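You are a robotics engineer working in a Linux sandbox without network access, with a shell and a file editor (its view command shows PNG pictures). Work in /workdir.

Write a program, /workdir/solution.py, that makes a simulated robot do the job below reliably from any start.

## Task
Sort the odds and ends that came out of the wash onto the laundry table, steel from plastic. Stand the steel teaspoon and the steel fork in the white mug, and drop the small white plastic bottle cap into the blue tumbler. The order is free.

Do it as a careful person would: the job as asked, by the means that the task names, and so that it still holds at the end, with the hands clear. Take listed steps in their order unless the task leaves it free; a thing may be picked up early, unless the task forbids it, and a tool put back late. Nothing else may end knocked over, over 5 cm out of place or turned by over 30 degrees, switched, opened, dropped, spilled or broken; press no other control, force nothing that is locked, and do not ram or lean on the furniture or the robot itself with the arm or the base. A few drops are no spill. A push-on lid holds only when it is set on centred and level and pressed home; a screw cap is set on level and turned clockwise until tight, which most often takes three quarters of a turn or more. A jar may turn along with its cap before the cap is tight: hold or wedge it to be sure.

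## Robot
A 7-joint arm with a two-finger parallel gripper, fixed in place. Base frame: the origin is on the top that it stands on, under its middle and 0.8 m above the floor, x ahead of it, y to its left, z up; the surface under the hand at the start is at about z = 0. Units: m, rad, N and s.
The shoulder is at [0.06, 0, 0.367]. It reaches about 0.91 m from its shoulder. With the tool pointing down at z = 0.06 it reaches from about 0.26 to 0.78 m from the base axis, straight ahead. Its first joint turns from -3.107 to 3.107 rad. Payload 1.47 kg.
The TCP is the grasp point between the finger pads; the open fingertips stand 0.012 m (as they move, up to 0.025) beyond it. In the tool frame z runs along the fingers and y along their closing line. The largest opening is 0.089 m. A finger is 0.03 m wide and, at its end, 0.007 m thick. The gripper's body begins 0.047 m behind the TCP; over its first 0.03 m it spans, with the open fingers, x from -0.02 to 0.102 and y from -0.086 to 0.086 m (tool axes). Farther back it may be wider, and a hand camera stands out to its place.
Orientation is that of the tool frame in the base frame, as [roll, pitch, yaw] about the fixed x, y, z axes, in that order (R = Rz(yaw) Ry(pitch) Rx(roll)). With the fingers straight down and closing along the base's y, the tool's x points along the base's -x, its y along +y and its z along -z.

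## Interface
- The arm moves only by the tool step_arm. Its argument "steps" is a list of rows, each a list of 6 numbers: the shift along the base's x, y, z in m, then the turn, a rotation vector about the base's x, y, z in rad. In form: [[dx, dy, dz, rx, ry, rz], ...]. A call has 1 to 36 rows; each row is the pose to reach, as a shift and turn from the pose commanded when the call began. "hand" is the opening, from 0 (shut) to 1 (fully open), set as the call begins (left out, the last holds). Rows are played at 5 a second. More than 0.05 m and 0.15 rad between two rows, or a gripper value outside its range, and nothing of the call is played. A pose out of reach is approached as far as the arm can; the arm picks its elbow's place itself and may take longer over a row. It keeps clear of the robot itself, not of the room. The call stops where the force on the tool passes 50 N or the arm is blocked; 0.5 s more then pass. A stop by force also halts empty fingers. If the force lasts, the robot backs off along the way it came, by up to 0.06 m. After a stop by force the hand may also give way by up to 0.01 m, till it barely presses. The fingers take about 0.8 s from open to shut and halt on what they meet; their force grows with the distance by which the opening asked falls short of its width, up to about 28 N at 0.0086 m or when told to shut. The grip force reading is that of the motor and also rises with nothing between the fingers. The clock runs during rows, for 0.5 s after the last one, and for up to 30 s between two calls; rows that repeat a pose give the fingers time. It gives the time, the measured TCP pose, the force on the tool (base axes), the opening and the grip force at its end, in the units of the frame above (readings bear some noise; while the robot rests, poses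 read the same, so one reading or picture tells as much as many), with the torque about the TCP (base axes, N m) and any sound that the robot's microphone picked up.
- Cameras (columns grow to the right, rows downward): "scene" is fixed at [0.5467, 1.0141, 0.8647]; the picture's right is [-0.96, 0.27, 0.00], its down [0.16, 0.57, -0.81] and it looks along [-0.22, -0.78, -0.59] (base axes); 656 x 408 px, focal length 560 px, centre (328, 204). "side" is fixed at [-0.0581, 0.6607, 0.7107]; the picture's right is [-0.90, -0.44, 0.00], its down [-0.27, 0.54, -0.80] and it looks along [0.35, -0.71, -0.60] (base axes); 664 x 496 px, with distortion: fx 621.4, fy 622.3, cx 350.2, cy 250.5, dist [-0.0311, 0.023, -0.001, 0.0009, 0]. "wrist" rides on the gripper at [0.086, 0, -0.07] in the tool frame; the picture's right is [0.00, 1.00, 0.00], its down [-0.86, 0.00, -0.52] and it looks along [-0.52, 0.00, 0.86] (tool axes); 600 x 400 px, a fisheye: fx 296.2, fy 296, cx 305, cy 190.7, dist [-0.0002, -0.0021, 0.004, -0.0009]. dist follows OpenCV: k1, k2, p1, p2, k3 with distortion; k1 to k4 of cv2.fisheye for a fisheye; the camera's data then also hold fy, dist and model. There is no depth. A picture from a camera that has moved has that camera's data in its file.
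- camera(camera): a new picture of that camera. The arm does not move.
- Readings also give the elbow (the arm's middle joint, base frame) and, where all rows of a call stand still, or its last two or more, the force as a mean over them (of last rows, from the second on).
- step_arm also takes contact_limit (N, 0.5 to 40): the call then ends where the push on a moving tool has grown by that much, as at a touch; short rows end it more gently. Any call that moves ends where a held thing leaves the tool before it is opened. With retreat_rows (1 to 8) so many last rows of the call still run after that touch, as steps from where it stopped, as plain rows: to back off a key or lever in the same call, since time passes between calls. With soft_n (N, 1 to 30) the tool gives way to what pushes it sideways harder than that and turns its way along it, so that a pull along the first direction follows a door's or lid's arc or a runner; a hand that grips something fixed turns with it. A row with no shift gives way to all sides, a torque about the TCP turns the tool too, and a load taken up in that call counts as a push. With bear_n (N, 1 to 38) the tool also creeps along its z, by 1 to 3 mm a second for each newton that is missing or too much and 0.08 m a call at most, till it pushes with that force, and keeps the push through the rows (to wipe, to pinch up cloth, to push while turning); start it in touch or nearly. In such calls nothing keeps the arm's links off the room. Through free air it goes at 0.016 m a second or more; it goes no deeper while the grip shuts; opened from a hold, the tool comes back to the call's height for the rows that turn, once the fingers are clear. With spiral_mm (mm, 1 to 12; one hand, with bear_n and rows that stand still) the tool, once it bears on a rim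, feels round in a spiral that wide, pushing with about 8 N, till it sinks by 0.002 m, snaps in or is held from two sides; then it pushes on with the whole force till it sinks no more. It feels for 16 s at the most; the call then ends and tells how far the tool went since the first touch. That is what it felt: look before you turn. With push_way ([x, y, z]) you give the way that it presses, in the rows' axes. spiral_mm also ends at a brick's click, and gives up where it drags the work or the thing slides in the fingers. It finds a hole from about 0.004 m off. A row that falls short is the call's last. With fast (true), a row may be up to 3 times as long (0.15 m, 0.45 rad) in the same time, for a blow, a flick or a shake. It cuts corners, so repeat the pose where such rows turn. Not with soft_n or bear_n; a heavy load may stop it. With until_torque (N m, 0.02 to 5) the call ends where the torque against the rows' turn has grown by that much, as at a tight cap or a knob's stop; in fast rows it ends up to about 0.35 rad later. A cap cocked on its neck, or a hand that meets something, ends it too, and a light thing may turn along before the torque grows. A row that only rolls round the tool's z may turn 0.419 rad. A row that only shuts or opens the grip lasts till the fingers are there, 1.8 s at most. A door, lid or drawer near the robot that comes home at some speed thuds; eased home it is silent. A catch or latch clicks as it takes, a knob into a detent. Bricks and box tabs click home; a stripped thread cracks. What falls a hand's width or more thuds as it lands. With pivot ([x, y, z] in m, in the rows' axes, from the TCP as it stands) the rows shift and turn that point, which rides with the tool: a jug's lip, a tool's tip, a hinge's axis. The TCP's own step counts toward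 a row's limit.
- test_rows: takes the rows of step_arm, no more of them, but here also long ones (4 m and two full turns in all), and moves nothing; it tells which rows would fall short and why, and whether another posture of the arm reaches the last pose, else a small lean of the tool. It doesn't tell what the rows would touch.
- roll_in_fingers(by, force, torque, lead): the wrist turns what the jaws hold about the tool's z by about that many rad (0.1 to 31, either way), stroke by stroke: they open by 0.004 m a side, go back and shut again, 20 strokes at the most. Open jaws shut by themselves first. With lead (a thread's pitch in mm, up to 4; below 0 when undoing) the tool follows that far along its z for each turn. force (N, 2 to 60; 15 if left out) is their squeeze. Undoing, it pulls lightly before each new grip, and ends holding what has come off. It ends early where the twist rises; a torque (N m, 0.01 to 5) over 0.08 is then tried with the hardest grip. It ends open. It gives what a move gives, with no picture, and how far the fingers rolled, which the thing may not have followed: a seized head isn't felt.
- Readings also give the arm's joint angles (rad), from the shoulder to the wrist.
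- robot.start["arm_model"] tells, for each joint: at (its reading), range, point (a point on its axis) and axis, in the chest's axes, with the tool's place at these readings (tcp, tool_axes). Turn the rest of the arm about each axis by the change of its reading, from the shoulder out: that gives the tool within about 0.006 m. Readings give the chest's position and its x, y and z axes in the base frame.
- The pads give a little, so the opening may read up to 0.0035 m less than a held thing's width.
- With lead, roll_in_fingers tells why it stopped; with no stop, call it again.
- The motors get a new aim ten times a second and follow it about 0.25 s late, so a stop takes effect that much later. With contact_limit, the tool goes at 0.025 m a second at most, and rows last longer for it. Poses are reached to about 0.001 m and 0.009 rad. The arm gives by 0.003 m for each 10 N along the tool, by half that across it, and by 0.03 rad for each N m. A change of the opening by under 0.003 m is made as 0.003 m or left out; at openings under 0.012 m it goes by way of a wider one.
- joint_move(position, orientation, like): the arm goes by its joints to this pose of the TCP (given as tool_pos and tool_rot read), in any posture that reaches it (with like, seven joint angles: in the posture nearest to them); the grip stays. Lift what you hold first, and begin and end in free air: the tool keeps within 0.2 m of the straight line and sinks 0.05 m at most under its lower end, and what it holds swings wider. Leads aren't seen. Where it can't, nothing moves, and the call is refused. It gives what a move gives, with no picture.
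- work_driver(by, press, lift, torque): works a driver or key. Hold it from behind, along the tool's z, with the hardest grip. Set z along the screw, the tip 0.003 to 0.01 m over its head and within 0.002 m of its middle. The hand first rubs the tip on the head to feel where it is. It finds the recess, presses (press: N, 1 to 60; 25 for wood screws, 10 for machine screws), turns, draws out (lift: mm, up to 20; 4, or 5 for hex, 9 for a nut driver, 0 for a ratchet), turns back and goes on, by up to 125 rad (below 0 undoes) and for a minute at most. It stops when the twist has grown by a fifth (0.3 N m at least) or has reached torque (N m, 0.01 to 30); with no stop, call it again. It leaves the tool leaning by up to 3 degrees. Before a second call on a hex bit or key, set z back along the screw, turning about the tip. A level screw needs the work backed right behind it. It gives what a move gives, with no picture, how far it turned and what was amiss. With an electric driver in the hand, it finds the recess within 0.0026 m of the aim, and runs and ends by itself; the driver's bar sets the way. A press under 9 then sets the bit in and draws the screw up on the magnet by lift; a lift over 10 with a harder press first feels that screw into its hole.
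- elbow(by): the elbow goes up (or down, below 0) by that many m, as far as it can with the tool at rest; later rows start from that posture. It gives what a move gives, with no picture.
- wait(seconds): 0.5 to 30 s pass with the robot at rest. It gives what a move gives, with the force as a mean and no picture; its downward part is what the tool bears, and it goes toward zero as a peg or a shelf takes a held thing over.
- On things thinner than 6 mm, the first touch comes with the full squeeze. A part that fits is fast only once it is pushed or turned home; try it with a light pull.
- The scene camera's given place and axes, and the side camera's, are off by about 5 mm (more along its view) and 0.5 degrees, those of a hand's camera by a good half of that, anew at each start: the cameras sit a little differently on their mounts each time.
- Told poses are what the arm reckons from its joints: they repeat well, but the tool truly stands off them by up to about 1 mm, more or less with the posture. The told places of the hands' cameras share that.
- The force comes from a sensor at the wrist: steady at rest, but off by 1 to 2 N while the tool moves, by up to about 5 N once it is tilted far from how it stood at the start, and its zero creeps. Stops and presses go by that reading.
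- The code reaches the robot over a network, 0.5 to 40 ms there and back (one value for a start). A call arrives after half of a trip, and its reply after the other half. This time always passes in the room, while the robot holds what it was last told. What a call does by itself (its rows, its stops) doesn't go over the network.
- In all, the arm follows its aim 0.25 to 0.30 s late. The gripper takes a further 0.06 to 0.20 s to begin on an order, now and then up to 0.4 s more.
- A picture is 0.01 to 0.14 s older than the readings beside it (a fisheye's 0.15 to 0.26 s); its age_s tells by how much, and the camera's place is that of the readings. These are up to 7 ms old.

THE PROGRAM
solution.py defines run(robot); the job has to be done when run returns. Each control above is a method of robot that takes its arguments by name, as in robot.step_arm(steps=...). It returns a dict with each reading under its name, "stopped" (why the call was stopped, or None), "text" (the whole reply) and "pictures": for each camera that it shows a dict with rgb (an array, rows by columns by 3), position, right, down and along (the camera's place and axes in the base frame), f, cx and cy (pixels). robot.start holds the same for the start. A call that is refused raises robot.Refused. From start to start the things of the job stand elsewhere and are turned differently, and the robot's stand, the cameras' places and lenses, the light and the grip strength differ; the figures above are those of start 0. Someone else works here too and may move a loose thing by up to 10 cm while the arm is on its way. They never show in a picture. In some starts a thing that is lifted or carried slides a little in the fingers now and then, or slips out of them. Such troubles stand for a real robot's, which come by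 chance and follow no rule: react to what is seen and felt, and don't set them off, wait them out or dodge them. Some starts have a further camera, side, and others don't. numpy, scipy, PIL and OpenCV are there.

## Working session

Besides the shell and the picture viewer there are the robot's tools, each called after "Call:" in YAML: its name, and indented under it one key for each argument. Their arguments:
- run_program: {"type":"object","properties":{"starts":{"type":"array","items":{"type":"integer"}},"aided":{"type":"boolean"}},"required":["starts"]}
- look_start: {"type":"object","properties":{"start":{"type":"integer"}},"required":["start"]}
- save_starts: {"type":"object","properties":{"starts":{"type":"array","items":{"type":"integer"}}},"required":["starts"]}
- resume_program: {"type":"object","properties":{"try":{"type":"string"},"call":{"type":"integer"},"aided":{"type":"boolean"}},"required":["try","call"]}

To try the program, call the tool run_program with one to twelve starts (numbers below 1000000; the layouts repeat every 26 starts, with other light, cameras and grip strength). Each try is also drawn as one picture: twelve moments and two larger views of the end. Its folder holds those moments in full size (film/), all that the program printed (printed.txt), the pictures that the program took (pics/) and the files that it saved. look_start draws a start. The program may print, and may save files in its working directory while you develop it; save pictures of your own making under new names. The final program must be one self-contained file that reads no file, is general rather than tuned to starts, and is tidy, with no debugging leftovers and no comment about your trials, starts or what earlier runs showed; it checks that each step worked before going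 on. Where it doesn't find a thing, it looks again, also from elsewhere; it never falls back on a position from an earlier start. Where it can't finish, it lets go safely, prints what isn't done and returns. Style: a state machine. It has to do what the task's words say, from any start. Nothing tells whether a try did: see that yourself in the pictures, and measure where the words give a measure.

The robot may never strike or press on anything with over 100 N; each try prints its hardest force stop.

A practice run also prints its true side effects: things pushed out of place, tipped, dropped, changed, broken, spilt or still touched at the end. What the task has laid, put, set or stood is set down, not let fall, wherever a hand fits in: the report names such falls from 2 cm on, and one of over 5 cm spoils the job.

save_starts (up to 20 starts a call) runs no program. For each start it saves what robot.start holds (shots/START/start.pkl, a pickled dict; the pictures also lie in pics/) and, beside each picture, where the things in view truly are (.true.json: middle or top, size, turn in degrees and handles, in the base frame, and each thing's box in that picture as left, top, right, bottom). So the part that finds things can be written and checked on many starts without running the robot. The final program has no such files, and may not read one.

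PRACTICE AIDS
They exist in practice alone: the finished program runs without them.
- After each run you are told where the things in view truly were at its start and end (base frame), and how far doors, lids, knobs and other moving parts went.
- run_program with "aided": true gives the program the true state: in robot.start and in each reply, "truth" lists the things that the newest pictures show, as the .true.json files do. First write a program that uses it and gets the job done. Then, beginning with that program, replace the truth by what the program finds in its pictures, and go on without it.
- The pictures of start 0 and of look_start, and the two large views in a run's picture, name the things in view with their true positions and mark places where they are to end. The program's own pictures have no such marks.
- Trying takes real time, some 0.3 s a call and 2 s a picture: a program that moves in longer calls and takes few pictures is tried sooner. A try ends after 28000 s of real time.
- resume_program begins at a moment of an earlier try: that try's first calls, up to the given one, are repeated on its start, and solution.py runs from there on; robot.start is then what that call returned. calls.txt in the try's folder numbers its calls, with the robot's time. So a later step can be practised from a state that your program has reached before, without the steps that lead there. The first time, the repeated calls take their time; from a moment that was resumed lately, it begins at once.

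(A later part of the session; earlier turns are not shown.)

```bash
cd /workdir; cat src/d_vision.py
```

```text
# ---------------------------------------------------------------- seeing

def ramp(x, zero, one):
    return np.clip((x - zero) / (one - zero), 0, 1).astype(np.float32)


def sample(image, uv):
    """The image's values at pixel positions of any shape; zero outside of it."""
    flat = uv.reshape(-1, 2).astype(np.float32)
    rows = np.resize(flat, (len(flat) // 1024 + 1, 1024, 2))
    values = cv2.remap(image, rows[..., 0], rows[..., 1], cv2.INTER_LINEAR)
    return values.reshape(-1, *image.shape[2:])[:len(flat)].reshape(uv.shape[:-1] + image.shape[2:])


def tints(rgb):
    """Log colour ratios (red to green, blue to green) and log brightness."""
    log = np.log(np.asarray(rgb, np.float32) + 6)
    return np.stack([log[..., 0] - log[..., 1], log[..., 2] - log[..., 1]], -1), log.mean(-1)


class View:
    """One picture, with its lens, its colour classes and the parts of it that the robot hides."""

    def __init__(self, picture, robot_balls):
        self.rgb = np.ascontiguousarray(picture["rgb"][..., :3], np.uint8)
        self.position = np.array(picture["position"], float)
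        self.axes = np.array([picture["right"], picture["down"], picture["along"]], float)
        self.told = self.position, self.axes
        self.focal = np.array([picture["f"], picture.get("fy", picture["f"])])
        self.centre = np.array([picture["cx"], picture["cy"]])
        self.dist = np.array(picture.get("dist", np.zeros(5)), float)
        self.fisheye = picture.get("model") == "fisheye"
        self.open = self.unhidden(robot_balls)
        self.smooth = cv2.GaussianBlur(self.rgb.astype(np.float32), (0, 0), 0.7)
        hue, strength, value = np.moveaxis(cv2.cvtColor(self.smooth / 255, cv2.COLOR_RGB2HSV), -1, 0)
        lit = value > 0.08
        self.maps = {name: (mask & lit).astype(np.float32) for name, mask in {
            "wood": (hue > 22) & (hue < 55) & (strength > 0.28),
            "green": (hue > 100) & (hue < 200) & (strength > 0.12),
            "pink": (hue > 315) & (hue < 352) & (strength > 0.45)}.items()}

    def remount(self, offset):
        """Shifts and turns the camera from its told place, in its own axes."""
        position, axes = self.told
        self.position, self.axes = position + offset[:3] @ axes, Rotation.from_rotvec(offset[3:]).as_matrix().T @ axes

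    def project(self, P):
        x, y, z = np.moveaxis((P - self.position) @ self.axes.T, -1, 0)
        k = self.dist
        if self.fisheye:
            r = np.hypot(x, y) + 1e-12
            angle = np.arctan2(r, z)
            scale = angle * np.polyval([*k[3::-1], 1], np.minimum(angle, 1.4) ** 2) / r
            a, b = x * scale, y * scale
        else:
            a, b = x / np.maximum(z, 1e-3), y / np.maximum(z, 1e-3)
            r2 = a * a + b * b
            scale = np.polyval([k[4], k[1], k[0], 1], np.minimum(r2, 1))
            a, b = (a * scale + 2 * k[2] * a * b + k[3] * (r2 + 2 * a * a),
                    b * scale + 2 * k[3] * a * b + k[2] * (r2 + 2 * b * b))
        return np.stack([a, b], -1) * self.focal + self.centre

    def unhidden(self, balls, step=4):
        """1 where the picture shows neither the robot nor the lens's dark corners."""
        height, width = self.rgb.shape[:2]
        columns, rows = np.meshgrid(np.arange(step / 2, width, step), np.arange(step / 2, height, step))
        flat = (np.stack([columns, rows], -1) - self.centre) / self.focal
        r = np.linalg.norm(flat, axis=-1, keepdims=True) + 1e-9
        angle = r if self.fisheye else np.arctan(r)
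        rays = np.concatenate([flat / r * np.sin(angle), np.cos(angle)], -1) @ self.axes
        balls = np.vstack([balls, [(0.06, 0, z, 0.062 if z < 0.13 else 0.054) for z in np.arange(0.11, 0.4, 0.03)],
                           [(-0.1, 0.17, z, 0.038) for z in np.arange(0.11, 0.8, 0.03)]])
        to = balls[:, :3] - self.position
        distance = np.linalg.norm(to, axis=1)
        seen = distance > balls[:, 3] + 0.01
        spread = np.arcsin(balls[seen, 3] / distance[seen]) + 0.012
        hidden = (rays @ unit(to[seen]).T > np.cos(spread)).any(-1) | (angle[..., 0] > 1.05)
        crossings = (np.array(PLATE)[:, None, None] - self.position) / np.where(rays == 0, 1e-9, rays)
        enter, leave = crossings.min(0).max(-1), crossings.max(0).min(-1)
        hidden |= (enter < leave + 0.004) & (leave > 0)
        return cv2.resize((~hidden).astype(np.float32), (width, height), interpolation=cv2.INTER_NEAREST)

    def balance(self, room):
        """Adds the colour classes that depend on the light; the table's wood is the grey card."""
        u, v = np.meshgrid(np.arange(-0.2, 0.7, 0.01), room.wall - np.arange(0.01, TABLE_DEPTH, 0.01))
        uv = self.project(room.to_base(u, v))
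        wood = sample(self.smooth, uv)[sample(self.maps["wood"] * self.open, uv) > 0.9]
        wood_tint, wood_light = (np.median(x, 0) for x in tints(wood if len(wood) > 30 else [(150, 120, 70)]))
        tint, light = tints(self.smooth)
        red, blue = np.moveaxis(tint - (wood_tint - WOOD_TINT), -1, 0)
        # Glossy sides mirror the table, so both classes reach some way toward the wood's colour.
        warm = np.clip((red * WOOD_TINT[0] + blue * WOOD_TINT[1]) / (WOOD_TINT @ WOOD_TINT), 0, 0.3)
        self.maps["white"] = (ramp(np.hypot(red - warm * WOOD_TINT[0], blue - warm * WOOD_TINT[1]), 0.28, 0.12)
                              * ramp(light - wood_light, -1.1, -0.7))
        self.maps["deep blue"] = ramp(np.minimum(blue, (blue - red) / 1.6), 0.2, 0.4)
        beside = cv2.dilate(self.maps["deep blue"], cv2.getStructuringElement(cv2.MORPH_ELLIPSE, (41, 41)))
        self.maps["blue"] = (0.25 * self.maps["deep blue"]
                             + 0.75 * beside * ramp(blue, -0.3, 0.05) * ramp(blue - red, -0.5, -0.1))
        return self

    def without(self, things, grow=2):
        """The open part of the picture, less what these things cover."""
        covered = np.zeros(self.open.shape, np.uint8)
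        for thing in things:
            hull = cv2.convexHull(np.clip(self.project(thing.points()), -2000, 2000).round().astype(np.int32))
            cv2.fillConvexPoly(covered, hull, 1)
        return self.open * (1 - cv2.dilate(covered, np.ones((2 * grow + 1,) * 2, np.uint8)))

    def share_of(self, colour, P):
        """The share of each row of points that shows this colour, and the share that is in sight at all."""
        uv = self.project(P)
        seen = sample(self.open, uv)
        return (sample(self.maps[colour], uv) * seen).sum(-1) / (seen.sum(-1) + 1e-6), seen.mean(-1)

    def share_seen(self, thing, others=()):
        return sample(self.without(others), self.project(thing.points())).mean()

    def error_at(self, point):
        """How far off a place that is read from this view may be."""
        return 0.011 * np.sum((point - self.position) ** 2) / self.position[2]


def find_wall(views, near=None):
    """Angle and distance of the line where the wood meets the green wall, and how much of it was seen."""
    def best(angles, distances, gap):
        angle, distance, u = np.meshgrid(angles, distances, np.arange(-0.1, 0.9, 0.01), indexing="ij")
        line = heading(angle) * distance[..., None] + heading(angle + np.pi / 2) * u[..., None]
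        votes = sum((1 if view.fisheye else 0.3)
                    * (sample(view.maps["wood"], view.project(line - gap * heading(angle)))
                       * sample(view.maps["green"], view.project(line + gap * heading(angle)))).sum(-1)
                    for view in views)
        i, j = np.unravel_index(cv2.GaussianBlur(votes, (3, 3), 0).argmax(), votes.shape)
        return angles[i], distances[j], votes[i, j]

    angle, distance = near or best(np.radians(np.arange(-180, 180, 2.0)), np.arange(0.25, 0.7, 0.01), 0.02)[:2]
    return best(angle + np.radians(np.arange(-3, 3.1, 0.25)), distance + np.arange(-0.03, 0.031, 0.002), 0.005)


def find_tray(views, room):
    """The box, in table axes, round the pink tray, or None. It errs on the large side."""
    u, v = np.meshgrid(np.arange(-0.6, 0.9, 0.004), room.wall - np.arange(0, TABLE_DEPTH, 0.004))
    votes = looks = 1e-3
    for view in views:
        uv, weight = view.project(room.to_base(u, v, TRAY_HEIGHT)), 3 if view.fisheye else 1
        votes = votes + weight * sample(view.maps["pink"] * view.open, uv)
        looks = looks + weight * sample(view.open, uv)
    mask = cv2.morphologyEx(((votes > 0.4 * looks) & (looks > 0.5)).astype(np.uint8), cv2.MORPH_CLOSE, np.ones((5, 5)))
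    count, labels, stats, _ = cv2.connectedComponentsWithStats(cv2.morphologyEx(mask, cv2.MORPH_OPEN, np.ones((3, 3))))
    if count < 2 or stats[1:, cv2.CC_STAT_AREA].max() < 250:
        return None
    patch = labels == 1 + stats[1:, cv2.CC_STAT_AREA].argmax()
    return np.array([(u[patch].min() - 0.05, v[patch].min(), -1), (u[patch].max(), room.wall, TRAY_HEIGHT + 0.004)])


def fit_tray(views, room):
    """The tray's box with its two sides toward the work set where the best views show them."""
    box = room.tray.copy()
    for corner, axis, outward in ((1, 0, 1), (0, 1, -1)):
        edges = box[corner, axis] + outward * np.arange(-0.05, 0.04, 0.001)
        along = box[1 - corner, 1 - axis] - outward * np.linspace(-0.04, -0.17, 30)
        u, v = (edges[:, None], along)[::1 - 2 * axis]
        found = []
        for view in views:
            (foot, seen), (rim, _) = (view.share_of("pink", room.to_base(u, v, z)) for z in (0.005, TRAY_HEIGHT))
            if min(foot.max(), rim.max()) > 0.7:
                last = min(np.flatnonzero(foot > 0.5)[-1], np.flatnonzero(rim > 0.5)[-1])
                if last < len(edges) - 8 and seen[last:last + 8].min() > 0.4:
                    found.append((view.error_at(room.to_base(u, v).mean((0, 1))), edges[last]))
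        if found:
            box[corner, axis] = np.median([edge for _, edge in sorted(found)[:3]]) + outward * 0.003
    return box


def climb(score, start, steps):
    """Improves the parameters start on ever finer grids; score rates many sets of them at once."""
    best = np.array(start, float)
    grid = np.stack(np.meshgrid(*[np.arange(-2, 3)] * len(best)), -1).reshape(-1, len(best))
    grid = grid[np.argsort(np.abs(grid).sum(1), kind="stable")[:140]]
    for step in steps:
        trials = best + grid * step
        scores = score(trials, step[0])
        best = trials[scores.argmax()]
    return best, float(scores.max())


def outline_score(view, shape, at, lying, blur, mask, bleed=1.0):
    """How well the shape's colour fills its outline and stops there, from 0 to 1, for many places at once.

    bleed: by how many pixels the colour runs over the outline."""
    uv = view.project(shape.rings(at, lying))
    corner = np.take_along_axis(uv, (uv @ heading(np.linspace(0, 2 * np.pi, 24, endpoint=False))[:, :2].T)
                                .argmax(1)[..., None], 1)
    edge = np.roll(corner, -1, 1) - corner
    length = np.linalg.norm(edge, axis=-1)
    outward = (edge[..., ::-1] * (1, -1) / (length[..., None] + 1e-9))[:, :, None]
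    rim = corner[:, :, None] + np.array([1 / 6, 1 / 2, 5 / 6])[:, None] * edge[:, :, None]
    rim = rim + np.reshape(bleed, (-1, 1, 1, 1)) * outward
    middle = uv.mean(1)[:, None, None]
    pixels = view.focal[0] / np.linalg.norm(np.c_[at, np.zeros(len(at))] - view.position, axis=1)
    band = np.maximum(1.2, (blur + 0.0012) * pixels)[:, None, None, None]
    layers = np.dstack([view.maps[shape.colour], mask, view.maps.get("deep " + shape.colour, view.maps[shape.colour])])
    inside, outside, core = (sample(layers, p) for p in (rim - band * outward, rim + band * outward, (rim + middle) / 2))
    weight = length[..., None] * inside[..., 1] * outside[..., 1]
    total = np.maximum(weight.sum((1, 2)), 0.7 * 3 * length.sum(1))
    contrast = (weight * (inside[..., 0] - outside[..., 0])).sum((1, 2)) / total
    filled = (weight * core[..., 2]).sum((1, 2)) / (weight.sum((1, 2)) + 1e-6)
    return contrast * (0.4 + 0.6 * filled)


def search_places(room, near, radius, step):
    u, v = np.meshgrid(np.arange(*TABLE_SPAN, step), room.wall - np.arange(0.01, TABLE_DEPTH, step))
    P = room.to_base(u, v).reshape(-1, 3)
    keep = room.on_table(P) & (np.hypot(P[:, 0], P[:, 1]) > 0.11)
    if near is not None:
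        keep &= np.linalg.norm(P[:, :2] - near, axis=1) < radius
    return P[keep, :2]


def find_round(view, room, shape, others=(), near=None, radius=0.15, may_lie=False):
    """The best fit of a mug, tumbler or cap in this view, or None."""
    step = shape.rim / 4
    mask = view.without(others)
    places = search_places(room, near, radius, step)
    found = []
    for lying in (False, True)[:1 + may_lie]:
        middles = np.c_[places, np.full(len(places), shape.rim if lying else shape.height / 2)]
        probes = middles[:, None] + 0.5 * shape.foot * heading(np.arange(6) * np.pi / 3)
        trials = places[sample(view.maps[shape.colour] * mask, view.project(probes)).mean(1) > 0.45]
        trials = np.c_[trials, np.ones(len(trials))]
        if lying:
            trials = np.array([(*p, yaw) for p in trials[::2] for yaw in np.arange(12) * np.pi / 6])
        if not len(trials):
            continue

        def score(x, blur):
            return outline_score(view, shape, x[:, :2], x[:, 3] if lying else None, blur, mask, x[:, 2].clip(0, 2.5))

        scores = np.concatenate([score(trials[i:i + 2000], step) for i in range(0, len(trials), 2000)])
        size = trials.shape[1]
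        for _ in range(4 if lying else 2):
            start = trials[scores.argmax()]
            if scores.max() > 0.15:
                x = climb(score, start, np.outer((0.5, 0.2, 0.07, 0.03), (step, step, 3, 0.3)[:size]))[0]
                found.append(replace(shape, at=tuple(x[:2]), lying=x[3] if lying else None,
                                     score=float(score(x[None], shape.rim / 12)[0])))
            scores[np.linalg.norm((trials - start) * (1, 1, 0, 0.03)[:size], axis=1) < shape.rim] = -1
    return max(found, key=lambda thing: thing.score, default=None)


def find_ears(views, mug):
    """The ways in which the mug's handle may stand out: all that no view shows to be bare."""
    ways = np.linspace(0, 2 * np.pi, 24, endpoint=False)
    out, z, aside = (x.ravel() for x in np.meshgrid((0.058, 0.064), np.linspace(0.03, 0.068, 6), (-0.1, 0, 0.1)))
    P = np.r_[mug.at, 0] + heading(ways[:, None] + aside) * out[:, None] + z[:, None] * UP
    bare = np.zeros(len(ways), bool)
    for view in views:
        uv = view.project(P)
        seen = sample(view.without([mug]), uv) > 0.9
        white = (sample(view.maps["white"], uv) * seen).sum(1) / np.maximum(seen.sum(1), 1)
        bare |= (seen.mean(1) > 0.6) & (white < 0.08)
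    return tuple(ways[~bare])


class FlatMap:
    """The table from above as one view shows it, marked where something narrow differs from what lies round it."""

    def __init__(self, view, room, others, low, high, cell):
        self.room, self.low, self.cell = room, np.array(low), cell
        u, v = np.meshgrid(np.arange(low[0], high[0], cell), np.arange(low[1], high[1], cell))
        P = room.to_base(u, v, 0.002)
        uv = view.project(P)
        self.valid = ((sample(view.without(others), uv) > 0.9) & room.on_table(P)).astype(np.float32)
        rgb = sample(view.smooth, uv)
        if self.valid.any():
            nearest = distance_transform_edt(self.valid == 0, return_distances=False, return_indices=True)
            wide = cv2.blur(rgb * self.valid[..., None], (41, 41)) / (cv2.blur(self.valid, (41, 41))[..., None] + 1e-6)
            rgb = np.where(self.valid[..., None] > 0, rgb, wide[tuple(nearest)])
        ground = cv2.medianBlur(np.clip(rgb, 0, 255).astype(np.uint8), int(0.025 / cell) * 2 + 1)
        (tint, light), (ground_tint, ground_light) = tints(rgb), tints(ground)
        self.odd = self.valid * ramp(np.hypot(np.linalg.norm(tint - ground_tint, axis=-1),
                                              0.4 * np.maximum(np.abs(light - ground_light) - 0.25, 0)), 0.05, 0.33)

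    def read(self, P):
        return sample(np.dstack([self.odd, self.valid]), ((P @ self.room.axes.T)[..., :2] - self.low) / self.cell)


def stencil(shape, cell):
    """Points on and round a utensil, from its middle, and how far each is covered by it."""
    along, across = np.meshgrid(np.arange(-shape.length / 2 - 0.012, shape.length / 2 + 0.012, 0.0005),
                                np.arange(-0.022, 0.0221, 0.0005))
    on = shape.covers(along, across)
    near = distance_transform_edt(~on) * 0.0005 < 0.009
    soft = cv2.GaussianBlur(on.astype(np.float32), (0, 0), 0.7 * cell / 0.0005)
    pick = (slice(None, None, round(cell / 0.0005)),) * 2
    return tuple(x[pick][near[pick]] for x in (along, across, soft))


def stencil_match(marks, P, cover):
    """How well the marks at each row of points P match the stencil's cover, from 0 to 1."""
    odd, valid = np.moveaxis(marks.read(P), -1, 0)
    count = valid.sum(1, keepdims=True) + 1e-6
    a = valid * (odd - (valid * odd).sum(1, keepdims=True) / count)
    b = valid * (cover - (valid * cover).sum(1, keepdims=True) / count)
    match = (a * b).sum(1) / np.sqrt(((a * a).sum(1) + 0.004 * count[:, 0]) * (b * b).sum(1) + 1e-9)
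    return match * np.sqrt(np.minimum(1, (valid * cover).sum(1) / cover.sum() / 0.85))


def flat_score(flat, points, trials):
    """How well a utensil's stencil matches the map at each of these (x, y, yaw)."""
    along, across, cover = points
    P = (np.c_[trials[:, :2], np.zeros(len(trials))][:, None] + heading(trials[:, 2])[:, None] * along[:, None]
         + heading(trials[:, 2] + np.pi / 2)[:, None] * across[:, None])
    return stencil_match(flat, P, cover)


def find_utensil(view, room, shape, others=(), near=None, radius=0.15):
    """The best fit of a fork or spoon that lies flat on the table in this view, or None."""
    places = search_places(room, near, radius, 0.005)
    if not len(places):
        return None
    Q = places @ room.axes[:2, :2].T
    flat = FlatMap(view, room, others, Q.min(0) - 0.11, Q.max(0) + 0.11, 0.002)
    along, across, cover = stencil(shape, 0.002)
    weight = (cover - cover.mean()) / ((cover - cover.mean()) ** 2).sum()
    cells = tuple(((Q - flat.low) / flat.cell).round().astype(int).T[::-1])
    size = int(shape.length / 2 / flat.cell) + 10
    trials, scores = [], []
    for yaw in np.radians(np.arange(0, 360, 5)):
        offset = (np.outer(along, heading(yaw)) + np.outer(across, heading(yaw + np.pi / 2))) @ room.axes[:2].T
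        kernel = np.zeros((2 * size + 1,) * 2, np.float32)
        np.add.at(kernel, tuple((offset / flat.cell + size).round().astype(int).T[::-1]), weight)
        response = cv2.dilate(cv2.filter2D(flat.odd, -1, kernel, borderType=cv2.BORDER_CONSTANT), np.ones((3, 3)))[cells]
        top = np.argsort(-response)[:40]
        trials += [(*p, yaw) for p in places[top]]
        scores += list(response[top])
    trials, scores, found = np.array(trials), np.array(scores), []
    for _ in range(6):
        start = trials[scores.argmax()]
        found.append(climb(lambda x, _: flat_score(flat, (along, across, cover), x), start,
                           np.outer((1, 0.5), (0.002, 0.002, 0.03))))
        scores[(np.linalg.norm(trials[:, :2] - start[:2], axis=1) < 0.03) & (np.cos(trials[:, 2] - start[2]) > 0.8)] = -1
    x = max(found, key=lambda f: f[1])[0]
    return fit_utensil(view, room, replace(shape, at=tuple(x[:2]), yaw=x[2]), others)


def fit_utensil(view, room, guess, others=()):
    """Refines the place of a utensil."""
    middle = (guess.middle @ room.axes.T)[:2]
    flat = FlatMap(view, room, others, middle - 0.14, middle + 0.14, 0.001)
    pixel = np.linalg.norm(guess.middle - view.position) / view.focal[0]
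    points = stencil(guess, 0.001 if pixel < 0.0012 else 0.0015)
    x, score = climb(lambda x, _: flat_score(flat, points, x), (*guess.at, guess.yaw),
                     np.outer((1, 0.5, 0.2), (0.0015, 0.0015, 0.015)))
    return replace(guess, at=tuple(x[:2]), yaw=x[2], score=score)


def find(view, room, name, others, near=None, radius=0.15):
    """The thing of this name where the view clearly shows it, or None."""
    shape = SHAPES[name]
    if isinstance(shape, Utensil):
        fit = find_utensil(view, room, shape, others, near, radius)
    else:
        fit = find_round(view, room, shape, others, near, radius, may_lie=name == "tumbler")
    if fit is None or fit.score < {"tumbler": 0.45, "mug": 0.55, "cap": 0.8}.get(name, 0.74):
        return None
    fit = replace(fit, error=view.error_at(fit.middle) / view.share_seen(fit, others).clip(0.3, 1))
    return replace(fit, ears=find_ears([view], fit)) if name == "mug" else fit


class Change:
    """What is new in and round a vessel: a map, level with its rim, of how two views from one place differ."""

    def __init__(self, view, vessel, earlier_view, earlier_vessel):
        self.eye, self.vessel = view.position, vessel
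        P = np.stack(np.meshgrid(*[np.arange(-160, 160) * 0.001] * 2, vessel.height), -1)[:, :, 0]
        then = earlier_vessel if has_moved(earlier_vessel, vessel) else vessel
        layers = []
        for v, at in ((view, vessel.at), (earlier_view, then.at)):
            uv = v.project(P + np.r_[at, 0])
            layers.append((np.dstack(tints(cv2.GaussianBlur(sample(v.smooth, uv), (0, 0), 1))), sample(v.open, uv) > 0.9))
        (now, now_seen), (before, before_seen) = layers
        valid = now_seen & before_seen
        self.step = now - before - (np.median((now - before)[valid], 0) if valid.any() else 0)
        odd = ramp(np.linalg.norm(self.step * (1, 1, 0.6), axis=-1), 0.05, 0.2)
        self.layers = np.dstack([odd * valid, valid]).astype(np.float32)

    def cells(self, P):
        """Where the lines of sight to these points cross the map, and whether the vessel's side leaves them free."""
        level = self.eye + (P - self.eye) * ((self.vessel.height - self.eye[2]) / (P[..., 2:] - self.eye[2]))
        offset = level[..., :2] - self.vessel.at
        free = (P[..., 2] > self.vessel.height) | (np.linalg.norm(offset, axis=-1) < self.vessel.rim)
        return offset / 0.001 + 160, free

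    def read(self, P):
        cells, free = self.cells(P)
        return sample(self.layers, cells) * free[..., None]


def find_standing(change, shape):
    """The best fit of a utensil that has been stood in the mug, and its score."""
    mug, (along, across, cover) = change.vessel, stencil(shape, 0.002)

    def ends(x):
        foot = np.c_[x[:, :2], np.full(len(x), MUG_FLOOR)]
        return foot, foot + shape.length * (heading(x[:, 2]) * np.sin(x[:, 3:]) + UP * np.cos(x[:, 3:]))

    def score(x, _=None, pick=slice(None)):
        foot, top = ends(x)
        P = (foot[:, None] + (top - foot)[:, None] * (0.5 - along[pick, None] / shape.length)
             + heading(x[:, 2] + np.pi / 2)[:, None] * across[pick, None])
        inside = (np.linalg.norm(x[:, :2] - mug.at, axis=1) < mug.foot - 0.004) & (x[:, 3] > 0.1) & (x[:, 3] < 0.8)
        return stencil_match(change, P, cover[pick]) * inside

    feet = np.vstack([np.zeros(3), 0.013 * heading(np.arange(6) * np.pi / 3), 0.026 * heading(np.arange(12) * np.pi / 6)])
    rim = (mug.rim - 0.004) * heading(np.radians(np.arange(0, 360, 5)))
    foot, rest = (x.reshape(-1, 3) for x in np.broadcast_arrays(feet[:, None], rim))
    trials = np.c_[foot[:, :2] + mug.at, np.arctan2(*(rest - foot).T[1::-1]),
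                   np.arctan2(np.linalg.norm(rest - foot, axis=1), mug.height - MUG_FLOOR)]
    starts = trials[np.argsort(-score(trials, pick=slice(None, None, 3)))[:5]]
    x, value = max((climb(score, start, np.outer((1, 0.5, 0.25), (0.003, 0.003, 0.04, 0.04))) for start in starts),
                   key=lambda fit: fit[1])
    return Standing(*(end[0] for end in ends(x[None]))), value


def floor_covered(change):
    """The share of the tumbler's dark floor that something light has come to cover."""
    x, y = np.meshgrid(*[np.linspace(-0.024, 0.024, 17)] * 2)
    P = np.stack([x, y, np.full_like(x, 0.016)], -1)[np.hypot(x, y) < 0.025] + np.r_[change.vessel.at, 0]
    odd, valid = change.read(P).T
    lighter = sample(change.step.astype(np.float32), change.cells(P)[0])[:, 2] > 0.2
    return (odd * lighter).sum() / max(valid.sum(), 0.5 * len(P))
```

```bash
cd /workdir; cat src/e_plans.py; cat devlog.py; cat sh.sh build.py lib.py t9.py
```

```text
# ---------------------------------------------------------------- ways to look, take and put
# A line is a row of tool poses that leads from free air to the work.

WRIST_CAMERA = np.array([0.086, 0.0, -0.07])     # its place in the tool's frame
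WRIST_AIM = np.array([-0.37, 0.0, 0.93])         # a line of sight that passes well clear of the fingers
ACROSS = np.array([0.0, 1.0, 0.0])               # the jaws' closing line in the tool's frame
FINGER_HALF_WIDTH = 0.015
HOVER = 0.015                                    # the last stretch of a line is upright and this long


@dataclass
class Hold:
    """A thing in the hand: how it lies once the jaws have shut on it, the line that leads there, and its width."""
    thing: object
    line: list
    width: float

    def in_tool(self, points):
        return apply(np.linalg.inv(self.line[-1]), points)

    @property
    def spine(self):
        """The thing's upper and lower end, as it is to stand, in the tool's frame; the jaws have centred it."""
        if isinstance(self.thing, Utensil):
            ends = self.thing.spot([0, self.thing.length])
        else:
            ends = np.array(self.thing.axis_ends(np.array(self.thing.at), self.thing.lying)[::-1])
        return self.in_tool(ends) * (1, 0, 1)

    @property
    def balls(self):
        top, bottom = self.spine
        if isinstance(self.thing, Utensil):
            line = np.linspace(top, bottom + 0.004 * unit(top - bottom), 12)
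            head = np.vstack([line[-3:] + y * ACROSS for y in (-0.008, 0.008)])
            return np.c_[np.vstack([line, head]), np.full(18, 0.004)]
        rings = self.in_tool(self.thing.points())
        rings[:, 1] -= rings[:, 1].mean()
        return np.c_[rings[::2], np.full(len(rings) // 2, 0.001)]

    @property
    def cover(self):
        """Balls that hide all of it from a camera."""
        return np.c_[np.linspace(*self.spine, 12), np.full(12, self.width / 2 + 0.004)]

    @property
    def shank(self):
        """Points on the edges of the part of a utensil that enters the mug, as taken and as it may have sagged."""
        top, bottom = self.spine
        share = np.linspace(0, 0.1, 11)[:, None] / self.thing.length
        half = np.where(share < 0.3, 0.012, self.width / 2)
        sag = -UP @ self.line[-1][:3, :3] * 0.065 * self.thing.length * (1 - share)
        return np.vstack([bottom + (top - bottom) * share + side * half * ACROSS + sagged * sag
                          for side in (-1, 0, 1) for sagged in (0, 1)])

    def pose_for(self, bottom_at, way, lean=0.0):
        """The tool's pose that has the thing's lower end at this place and leans it along way, off the wrist."""
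        top, bottom = self.spine
        up, ahead = unit(top - bottom), heading(way)
        side = np.cross(UP, ahead) * np.sign(np.cross(up, UP)[1])
        R = tool_axes(UP * np.cos(lean) + ahead * np.sin(lean), side) @ tool_axes(up, ACROSS).T
        return pose(bottom_at - R @ bottom, R)

    def shifted(self, by):
        return Hold(replace(self.thing, at=tuple(self.thing.at + by[:2])), [shifted(T, by) for T in self.line], self.width)

    def set_down_at(self, T):
        """The thing as it lies, or stands, when the tool lets go of it at this pose."""
        top, bottom = apply(T, self.spine)
        moved = replace(self.thing, at=tuple((top + bottom)[:2] / 2), error=0.01, sightings=())
        if isinstance(moved, Utensil):
            return replace(moved, yaw=np.arctan2(*(bottom - top)[1::-1]))
        return replace(moved, lying=None)


def approach(T, opening, way=UP, load=None):
    """The line that comes down along way from the travel height to the pose T."""
    rise = max(0.02, TRAVEL_HEIGHT + 0.004 - HOVER - lowest(T, opening, load))
    return [shifted(T, HOVER * UP + way / way[2] * rise * share) for share in (1, 0.7, 0.4, 0.2, 0)] + [T]


def pinch_pose(point, way, pitch, flip, opening):
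    """The fingertips round this point on the table, pointing along way by pitch. flip: the camera is behind."""
    ahead = heading(way)
    R = tool_axes(ahead * np.sin(pitch) - UP * np.cos(pitch), heading(way + np.pi / 2) * (1 if flip else -1))
    corner = -FINGER_HALF_WIDTH * np.sign(R[2, 0]) if abs(pitch) > 0.05 else 0.0
    return pose(np.array([point[0], point[1], 0.0]) - R @ (corner, 0, finger_reach(opening)), R)


def holds_at(T, thing, width, opening, cost, room, name):
    """The holds, with their costs, that come to the pose T by a way along which the thing can also be lifted."""
    ways = [UP] if T[2, 2] < -0.98 else [UP, -T[:3, 2]]
    if stand_gap(thing.points() + 0.08 * UP).min() < 0.012:
        ways.append(UP + unit(T[:3, 3] * (1, 1, 0)))
    for extra, way in enumerate(ways):
        line = approach(T, opening, way)
        swept = thing.points() + np.array([p[:3, 3] - T[:3, 3] for p in line])[:, None]
        gaps = room.gap(swept, (name,)).min(1)
        if gaps.min() >= min(gaps[-1], 0.006) - 0.001:
            yield Hold(thing, line, width), cost + 0.1 * extra


def utensil_holds(room, name, spots, skews, pitches):
    """Pinches across a utensil. With a skew the jaws turn it on the table as they shut."""
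    utensil = room.things[name]
    before = room.gap(utensil.points(), (name,)).min()
    for from_end, skew in product(spots, np.radians(skews)):
        turned = utensil.turned(skew, from_end)
        halfway = utensil.turned(skew / 2, from_end)
        if room.gap(np.vstack([turned.points(), halfway.points()]), (name,)).min() < min(before, 0.004):
            continue
        for degrees, flip in product(pitches, (False, True)):
            T = pinch_pose(utensil.spot(from_end), turned.yaw, np.radians(degrees), flip, PINCH_OPENING)
            if degrees == 0:
                T = shifted(T, 0.006 * heading(turned.yaw))
            cost = 12 * abs(from_end - spots[0]) + 2.5 * abs(skew) + np.interp(degrees, (-50, 0, 50), (2.5, 0, 1.2))
            yield from holds_at(T, turned, utensil.handle[1], PINCH_OPENING, cost, room, name)


def handle_holds(room, name):
    """Holds near the handle's end, from which the utensil can be stood in the mug."""
    spots = np.r_[0.012, np.arange(0.006, room.things[name].length - 0.095, 0.011)]
    return utensil_holds(room, name, spots, (0,), (-10, 0, 10, 20, 30, 40))


def shifting_holds(room, name):
    """Holds anywhere on the handle, good for laying the utensil where there is more room."""
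    spots = np.arange(room.things[name].handle[0] - 0.02, 0.005, -0.016)
    return utensil_holds(room, name, spots, (0, 15, -15, 30, -30, 45, -45), (-45, -30, -15, 0, 15, 30, 45))


def cap_holds(room, name):
    cap = room.things[name]
    for way, degrees in product(np.radians(np.arange(0, 360, 15)), (0, 12, 24, 36, 48, 60, -12, -24, -36)):
        pitch = np.radians(degrees)
        T = pinch_pose(cap.at, way, pitch, False, 2 * cap.rim)
        T = shifted(T, 0.003 * UP + heading(way) * np.clip(-0.04 * pitch, -0.009, 0.009))
        yield from holds_at(T, cap, 2 * cap.rim, CAP_OPENING, 0.012 * abs(degrees), room, name)


def lying_holds(room, name):
    """Holds across a lying tumbler, near its mouth, with the fingers pointing toward its foot."""
    tumbler = room.things[name]
    foot, mouth = tumbler.axis_ends(np.array(tumbler.at), tumbler.lying)
    for degrees, flip, from_mouth in product((0, 15, 30, 45), (False, True), (0.032, 0.045)):
        R = pinch_pose((0, 0), tumbler.lying + np.pi, np.radians(degrees), flip, MAX_OPENING)[:3, :3]
        T = pose(mouth + unit(foot - mouth) * from_mouth - R @ (0, 0, 0.005), R)
        if np.linalg.norm(T[:3, 3] - 0.047 * R[:, 2] - (mouth + tumbler.rim * UP)) > 0.012:
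            width = 2 * np.interp(from_mouth - FINGER_HALF_WIDTH, (0, tumbler.height), (tumbler.rim, tumbler.foot))
            yield from holds_at(T, tumbler, width, MAX_OPENING, 0.015 * (45 - degrees), room, name)


def into_mug(hold, room, snags=()):
    """Lines, with their costs, that lower the held utensil into the mug, leaning as it will rest there.

    They keep off the mug's side, off what stands in it, and off the snags: points at which a try got stuck."""
    mug, load, shank = room.things["mug"], hold.balls, hold.shank
    floor, depth = np.r_[mug.at, MUG_FLOOR], mug.height - MUG_FLOOR
    ring = heading(np.arange(12) * np.pi / 6)
    spots = np.vstack([np.zeros(3), 0.011 * ring[::2], 0.021 * ring])
    for way, degrees in product(np.radians(np.arange(0, 360, 15)), (28, 20, 10)):
        lean, ahead = np.radians(degrees), heading(way)
        T = hold.pose_for(floor, way, lean)
        ways_up = depth * (UP + np.outer((0.2, 0.7), ahead) * np.tan(lean))
        steps = spots[:, None, None] + ways_up[:, None] * np.linspace(0, 1, 6)[:, None]
        P = apply(T, shank) + steps[..., None, :]
        gaps = [post_gap(P, mug.at, mug.rim, mug.height, mug.rim - 0.004)]
        gaps += [other.gap(P) + np.maximum(0, 0.025 - P[..., 2]) for other in room.standing.values()]
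        gaps += [np.linalg.norm(P - snag, axis=-1) - 0.008 for snag in snags]
        clear = np.minimum.reduce(gaps).min((2, 3))
        costs = 120 * np.maximum(0, 0.012 - clear) + 12 * np.linalg.norm(spots + 0.021 * ahead, axis=1)[:, None]
        spot, up = np.unravel_index(costs.argmin(), costs.shape)
        T, up = shifted(T, spots[spot]), ways_up[up]
        above = approach(shifted(T, up), hold.width, UP, load)[0]
        yield [above] + [shifted(T, up * share) for share in (1, 0.6, 0.2, 0)], costs.min() + 0.015 * (28 - degrees)


def over_tumbler(hold, room):
    """Lines that bring the held cap down to the tumbler's mouth."""
    tumbler, middle, load = room.things["tumbler"], hold.spine.mean(0), hold.balls
    for way, degrees in product(np.radians(np.arange(0, 360, 20)), (0, 15, 30, 45, -15)):
        R = pinch_pose((0, 0), way, np.radians(degrees), False, hold.width)[:3, :3]
        T = pose(np.r_[tumbler.at, 0] - R @ middle, R)
        T = shifted(T, UP * (tumbler.height + 0.005 - lowest(T, CAP_OPENING, load)))
        yield approach(T, hold.width, UP, load)[::5], 0.012 * abs(degrees)


def upright_on_table(hold, room):
    """Lines that set the held tumbler on its foot, close to where its lower half lay."""
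    load, tumbler = hold.balls, hold.thing
    middle = np.r_[tumbler.at - heading(tumbler.lying)[:2] * tumbler.height / 4, 0]
    ring = heading(tumbler.lying + np.arange(6) * np.pi / 3)
    for shift in np.vstack([np.zeros(3), 0.01 * ring, 0.03 * ring]):
        if room.on_table(middle + shift, tumbler.rim):
            for way in np.radians(np.arange(0, 360, 20)):
                yield approach(hold.pose_for(middle + shift, way), hold.width, UP, load), 70 * np.linalg.norm(shift)


def onto_free_place(hold, room):
    """Lines that lay the held thing on bare table, where the hand has room to take it again."""
    old, load, places = hold.thing, hold.balls, []
    for at, angle in product(search_places(room, old.at, 0.3, 0.03), np.radians(np.arange(-90, 91, 30))):
        new = old.moved(np.r_[at, 0.002], angle)
        points = new.points()
        if room.wood_gap(points).min() > 0.025 and room.gap(np.vstack([points, points + 0.08 * UP])).min() > 0.02:
            space = room.gap(new.grip_spot + np.outer((0.08, 0.12, 0.33), UP)).min()
            cost = (30 * max(0, 0.13 - space) + 20 * max(0, 0.26 - np.linalg.norm(at - (0.06, 0)))
                    + 3 * np.linalg.norm(new.middle - old.middle) + 0.2 * abs(angle))
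            places.append((cost, new, turn(UP, angle)))
    for cost, new, R in sorted(places, key=lambda place: place[0])[:300]:
        yield approach(pose(new.middle - R @ old.middle, R) @ hold.line[-1], hold.width, UP, load), cost


def viewpoints(room, points, distance, slants, load=None, skip=(), unlike=None):
    """Tool poses, as lines of one, from which the hand's camera has these points in plain sight.

    unlike: a view whose way up they should not share."""
    target = points.mean(0)
    for slant, way in product(np.radians(slants), np.radians(np.arange(0, 360, 30))):
        sight = -UP * np.cos(slant) - heading(way) * np.sin(slant)
        eye = target - distance * sight
        rays = points + (eye - points) * np.linspace(0.12, 0.9, 14)[:, None, None]
        hidden = (room.gap(rays, ("in mug", *skip)).min(0) < 0.004).mean()
        if (slant == 0 and way != 0) or hidden > 0.5:
            continue
        for roll, aside in product(np.radians(np.arange(0, 360, 30)), (0,) if load is None else (-0.4, 0.4)):
            aim = unit(WRIST_AIM + aside * ACROSS)
            R = (tool_axes(sight, unit(np.cross(sight, heading(roll))))
                 @ tool_axes(aim, unit(np.cross(aim, (1, 0, 0)))).T)
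            T = pose(eye - R @ WRIST_CAMERA, R)
            if lowest(T, PINCH_OPENING, load) > TRAVEL_HEIGHT:
                yield [T], (1.5 * slant + 0.4 * (1 + R[2, 2]) + 4 * hidden
                            + 10 * max(0, 0.2 - np.linalg.norm(T[:2, 3] - (0.06, 0)))
                            + (0 if unlike is None else 1 + R[:, 1] @ unlike.axes[0]))
# development logging (never part of the final program)
import time as _t, pickle as _p, traceback as _tb
np.set_printoptions(precision=4,suppress=True,linewidth=200)
_N={'tumbler':'plastic tumbler','mug':'enamel mug','cap':'bottle cap','fork':'fork','teaspoon':'teaspoon'}
_L=open('log.txt','w'); _J={'n':0,'pic':0,'truth':{}}
def _log(*a):
    if _L.tell()>2e6: raise SystemExit("log too long")
    print(*a,file=_L,flush=True)
_call=Body.call
def _c(self,control,**k):
    try: r=_call(self,control,**k)
    except Setback as e:
        _log('   REFUSED',control,'q',self.q,'->',np.array(k.get('like',0)),np.array(k.get('position',0))); raise
    _J['n']+=1; R=self.reading; job=_J.get('job')
    tr={n:t for t in R.get('truth',[]) for n,m in _N.items() if t['name']==m}
    for n,t in tr.items():
        o=_J['truth'].get(n)
        if o and np.linalg.norm(np.subtract(o['centre'],t['centre']))>0.004 and not(job and job.holding and job.name==n): _log('   MOVED',n,o['centre'],'->',t['centre'],t['yaw'],t['tilt'])
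    _J['truth'].update(tr)
    if control!='wait':
        extra=''
        if job and job.holding and job.name in tr:
            t=tr[job.name]; c=apply(np.linalg.inv(self.tool),np.array(t['centre'])); off=((c-job.hold.spine.mean(0))*1000).round(1); extra=f" off={off}"
            if np.linalg.norm(off-_J.get('off',off*0))>4: extra+=' SLID'; _J['off']=off
        elif job and not job.holding: _J.pop('off',0)
        odd=[x for x in R if x not in _J.setdefault('keys',set(R)) and x not in('mean force','taken') and not x.startswith(('joints allow','stopped'))]
        for x in odd: extra+=f' {x}: {R.pop(x)}'
        _log(f"  {_J['n']} {control} {k.get('camera','')}{k.get('hand','')} cl={k.get('contact_limit','')} t={R['time']:.1f} p={np.array(R['tool_pos'])} f={np.array(R['contact_force'])} m={np.array(R['moment'])} w={R['grip_width']} g={R['grasp_force']}",
             ('dq=%.2f'%np.abs(self.q-k['like']).max()) if 'like' in k else '',('LEFT' if 'left the tool' in r else 'TOUCH' if 'as much as was asked' in r else r[:90]) if r else '',extra)
    return r
Body.call=_c
_obs=Eyes.observe
def _o(self,view,ignore=()):
    t0=_t.time(); seen=_obs(self,view,ignore); out=[]
    for n,t in self.room.things.items():
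        tr=_J['truth'].get(n); e=''
        if tr:
            c=np.array(tr['centre'])[:2]
            if n=='mug': c=c-0.0147*heading(np.radians(tr['yaw']))[:2]; e=f" ears{len(t.ears)}{'' if any(np.cos(w-np.radians(tr['yaw']))>0.98 for w in t.ears) else 'MISS'}"
            e=f" d={np.linalg.norm(c-t.at)*1000:.1f}"+e
            if isinstance(t,Utensil): e+=f" dy={(np.degrees(t.yaw)-tr['yaw']+180)%360-180:.0f}"
        out.append(f"{'*' if n in seen else ''}{n[:4]} {t.score:.2f} e={t.error*1000:.0f}{e}"+('' if tr else f' {np.array(t.at)}'))
    r=self.room
    _log('   OBS',' | '.join(out),f'{_t.time()-t0:.1f}s',(self.offset*1000).round(1),f'wall {r.wall:.3f} {np.degrees(r.angle):.1f}','' if r.tray is None else f'tray {r.tray[1,0]:.3f} {r.tray[0,1]:.3f}'); return seen
Eyes.observe=_o
_look=Job.look
def _lk(self,camera='wrist'):
    v=_look(self,camera); r=self.room
    _p.dump(dict(picture=self.body.reading['pictures'][camera],balls=self.body.balls(self.hold.cover if self.holding else None),offset=self.eyes.offset,
        room=r.__dict__|{'things':{n:{k:x for k,x in t.__dict__.items() if k!='sightings'} for n,t in r.things.items()},'standing':{n:(t.foot,t.top) for n,t in r.standing.items()}},truth=dict(_J['truth']),state=_J.get('state'),name=self.name,tool=self.body.tool,q=self.body.q,
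        spine=self.hold.spine if self.holding else None,placed=set(self.placed),camera=camera),open(f"look_{_J['n']:03d}.pkl",'wb'))
    return v
Job.look=_lk
_fs=find_standing
def find_standing(change,shape):
    s,v=_fs(change,shape); tr=_J['truth'].get(_J['job'].name); d=s.top-s.foot
    _log(f"   NOTE standing {v:.2f} lean {np.degrees(np.arccos(unit(d)[2])):.0f}", f"true lean {90-tr['tilt']} z {tr['centre'][2]} d={((s.top+s.foot)/2-tr['centre'])*1000}" if tr else ''); return s,v
_fc=floor_covered
def floor_covered(change):
    v=_fc(change); _log(f'   NOTE floor {v:.2f}'); return v
_rt=Planner.route
def _r(self,a,b,opening,load=None,landing=None,rounds=60):
    t0=_t.time(); r=_rt(self,a,b,opening,load,landing,rounds)
    if load is not None or r is None: _log('   ROUTE','careful' if landing else 'plain',None if r is None else len(r),f'dq={np.linalg.norm(a-b):.1f} {_t.time()-t0:.1f}s')
    return r
Planner.route=_r
def _wrap(name):
    f=getattr(Job,name)
    def g(self):
        _J['job']=self; _J['state']=name; _log('STATE',name,self.name,f"[{_t.time()-_J.setdefault('t0',_t.time()):.0f}s]")
        try: r=f(self)
        except Setback as e: _log('SETBACK',self.name,name,e); raise
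        except Exception: _log('SETBACK CRASH',_tb.format_exc()); raise
        if name=='approach' and self.hold:
            T=self.hold.line[-1]; u=self.hold.thing
            if isinstance(u,Utensil): a=heading(u.yaw); _log(f'   HOLD pitch {np.degrees(np.arcsin(T[:3,2]@a)):.0f}{"B" if T[:3,0]@a>0 else "A"} w={self.hold.width:.4f} shift={self.shifting} spine={self.hold.spine.ravel()}')
        return r
    setattr(Job,name,g)
for _s in State: _wrap(_s.name.lower())
def print(*a,**k):
    __import__('builtins').print(*a,**k) if k or _J.setdefault('pr',[]).append(1) or len(_J['pr'])<5 or a[0].startswith('Not done') else None
def run(robot):
    _J['truth'].update({n:t for t in robot.start.get('truth',[]) for n,m in _N.items() if t['name']==m})
    Job(robot).run()
#!/bin/bash
# short view of a log: sh.sh RUN [all]
f=$(ls -d /workdir/runs/$1* | tail -1)/log.txt
if [ "$2" = all ]; then grep -v 'camera wrist' $f | cut -c1-${3:-210}; else grep -E 'SETBACK|SLID|MOVED|HOLD|NOTE|blocked|leant|left' $f | cut -c1-${3:-210}; fi
import glob,sys
parts=[open(f).read().rstrip('\n') for f in sorted(glob.glob('/workdir/src/*.py'))]
s='\n\n\n'.join(parts)+'\n'
for f in sys.argv[1:]: s+='\n\n'+open(f).read()
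open('/workdir/solution.py','w').write(s)
import glob as _g
for _f in sorted(_g.glob('/workdir/src/*.py')): exec(compile(open(_f).read(),_f,'exec'))
from dev import load,starts,save,tile,pic
np.set_printoptions(precision=3,suppress=True,linewidth=200)
NAMES={'tumbler':'plastic tumbler','mug':'enamel mug','cap':'bottle cap','fork':'fork','teaspoon':'teaspoon'}
def rballs(arm,q,op):
    F=arm.frames(q); hb=hand_balls(op)
    return np.vstack([np.c_[arm.link_balls(F)[0],LINK_BALLS[:,4]],np.c_[apply(F[0,6]@arm.tool,hb[:,:3]),hb[:,3]]])
def layout(l):
    T={}
    for s in starts():
        if s%26==l: T.update(load(s)[1])
    out={}
    for n,t in NAMES.items():
        if t in T:
            c=T[t]['centre']; yaw=np.radians(T[t]['yaw'])
            if n=='mug': c=np.array(c)-0.0147*heading(yaw); out[n]=replace(SHAPES[n],at=tuple(c[:2]),ears=(yaw-0.26,yaw,yaw+0.26))
            elif n in('fork','teaspoon'): out[n]=replace(SHAPES[n],at=tuple(c[:2]),yaw=yaw)
            else: out[n]=replace(SHAPES[n],at=tuple(c[:2]),lying=(np.radians(94) if c[2]<0.05 and n=='tumbler' else None))
    if 'mug' not in out and 'mug' in T:
        yaw=np.radians(T['mug']['yaw']); out['mug']=replace(SHAPES['mug'],at=tuple(T['mug']['top'][:2]),ears=(yaw-0.26,yaw,yaw+0.26))
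    return out
import pickle
def look(fn):
    d=pickle.load(open(fn,'rb')); r=d['room']; room=Room(r['angle'],r['wall']); room.tray=None if r['tray'] is None else np.array(r['tray'])
    room.things={n:replace(SHAPES[n],**{k:v for k,v in t.items() if hasattr(SHAPES[n],k)}) for n,t in r['things'].items()}
    v=View(d['picture'],d['balls'])
    if 'offset' in d:
        room.standing={n:Standing(*x) for n,x in r['standing'].items()}; room.wood=r['wood']; room.wood_depth=r['wood_depth']
        if v.fisheye: v.remount(d['offset'])
    return v.balance(room),room,d
def looks(run): return sorted(_g.glob(f'/workdir/runs/{run}*/look_*.pkl'))
from lib import *
import sys
ims=[]
for a in sys.argv[1:]:
    run,ns=a.split(':'); L=looks(run)
    for fn in (L[slice(*map(int,ns.split('-')))] if '-' in ns else [f for f in L if int(f[-7:-4]) in map(int,ns.split(','))]):
        v,room,d=look(fn); im=(v.rgb*(0.6+0.4*v.open[...,None])).astype(np.uint8); im=cv2.resize(im,(600,400))
        cv2.putText(im,run[-7:]+' '+fn[-7:-4]+' '+str(d['state'])+' '+str(d['name']),(5,20),0,0.6,(255,255,0),2); ims.append(im)
im=tile(ims,3 if len(ims)>4 else 2)
save('pics/a.png',im if im.shape[1]<1500 else cv2.resize(im,None,fx=0.8,fy=0.8,interpolation=cv2.INTER_AREA))
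```

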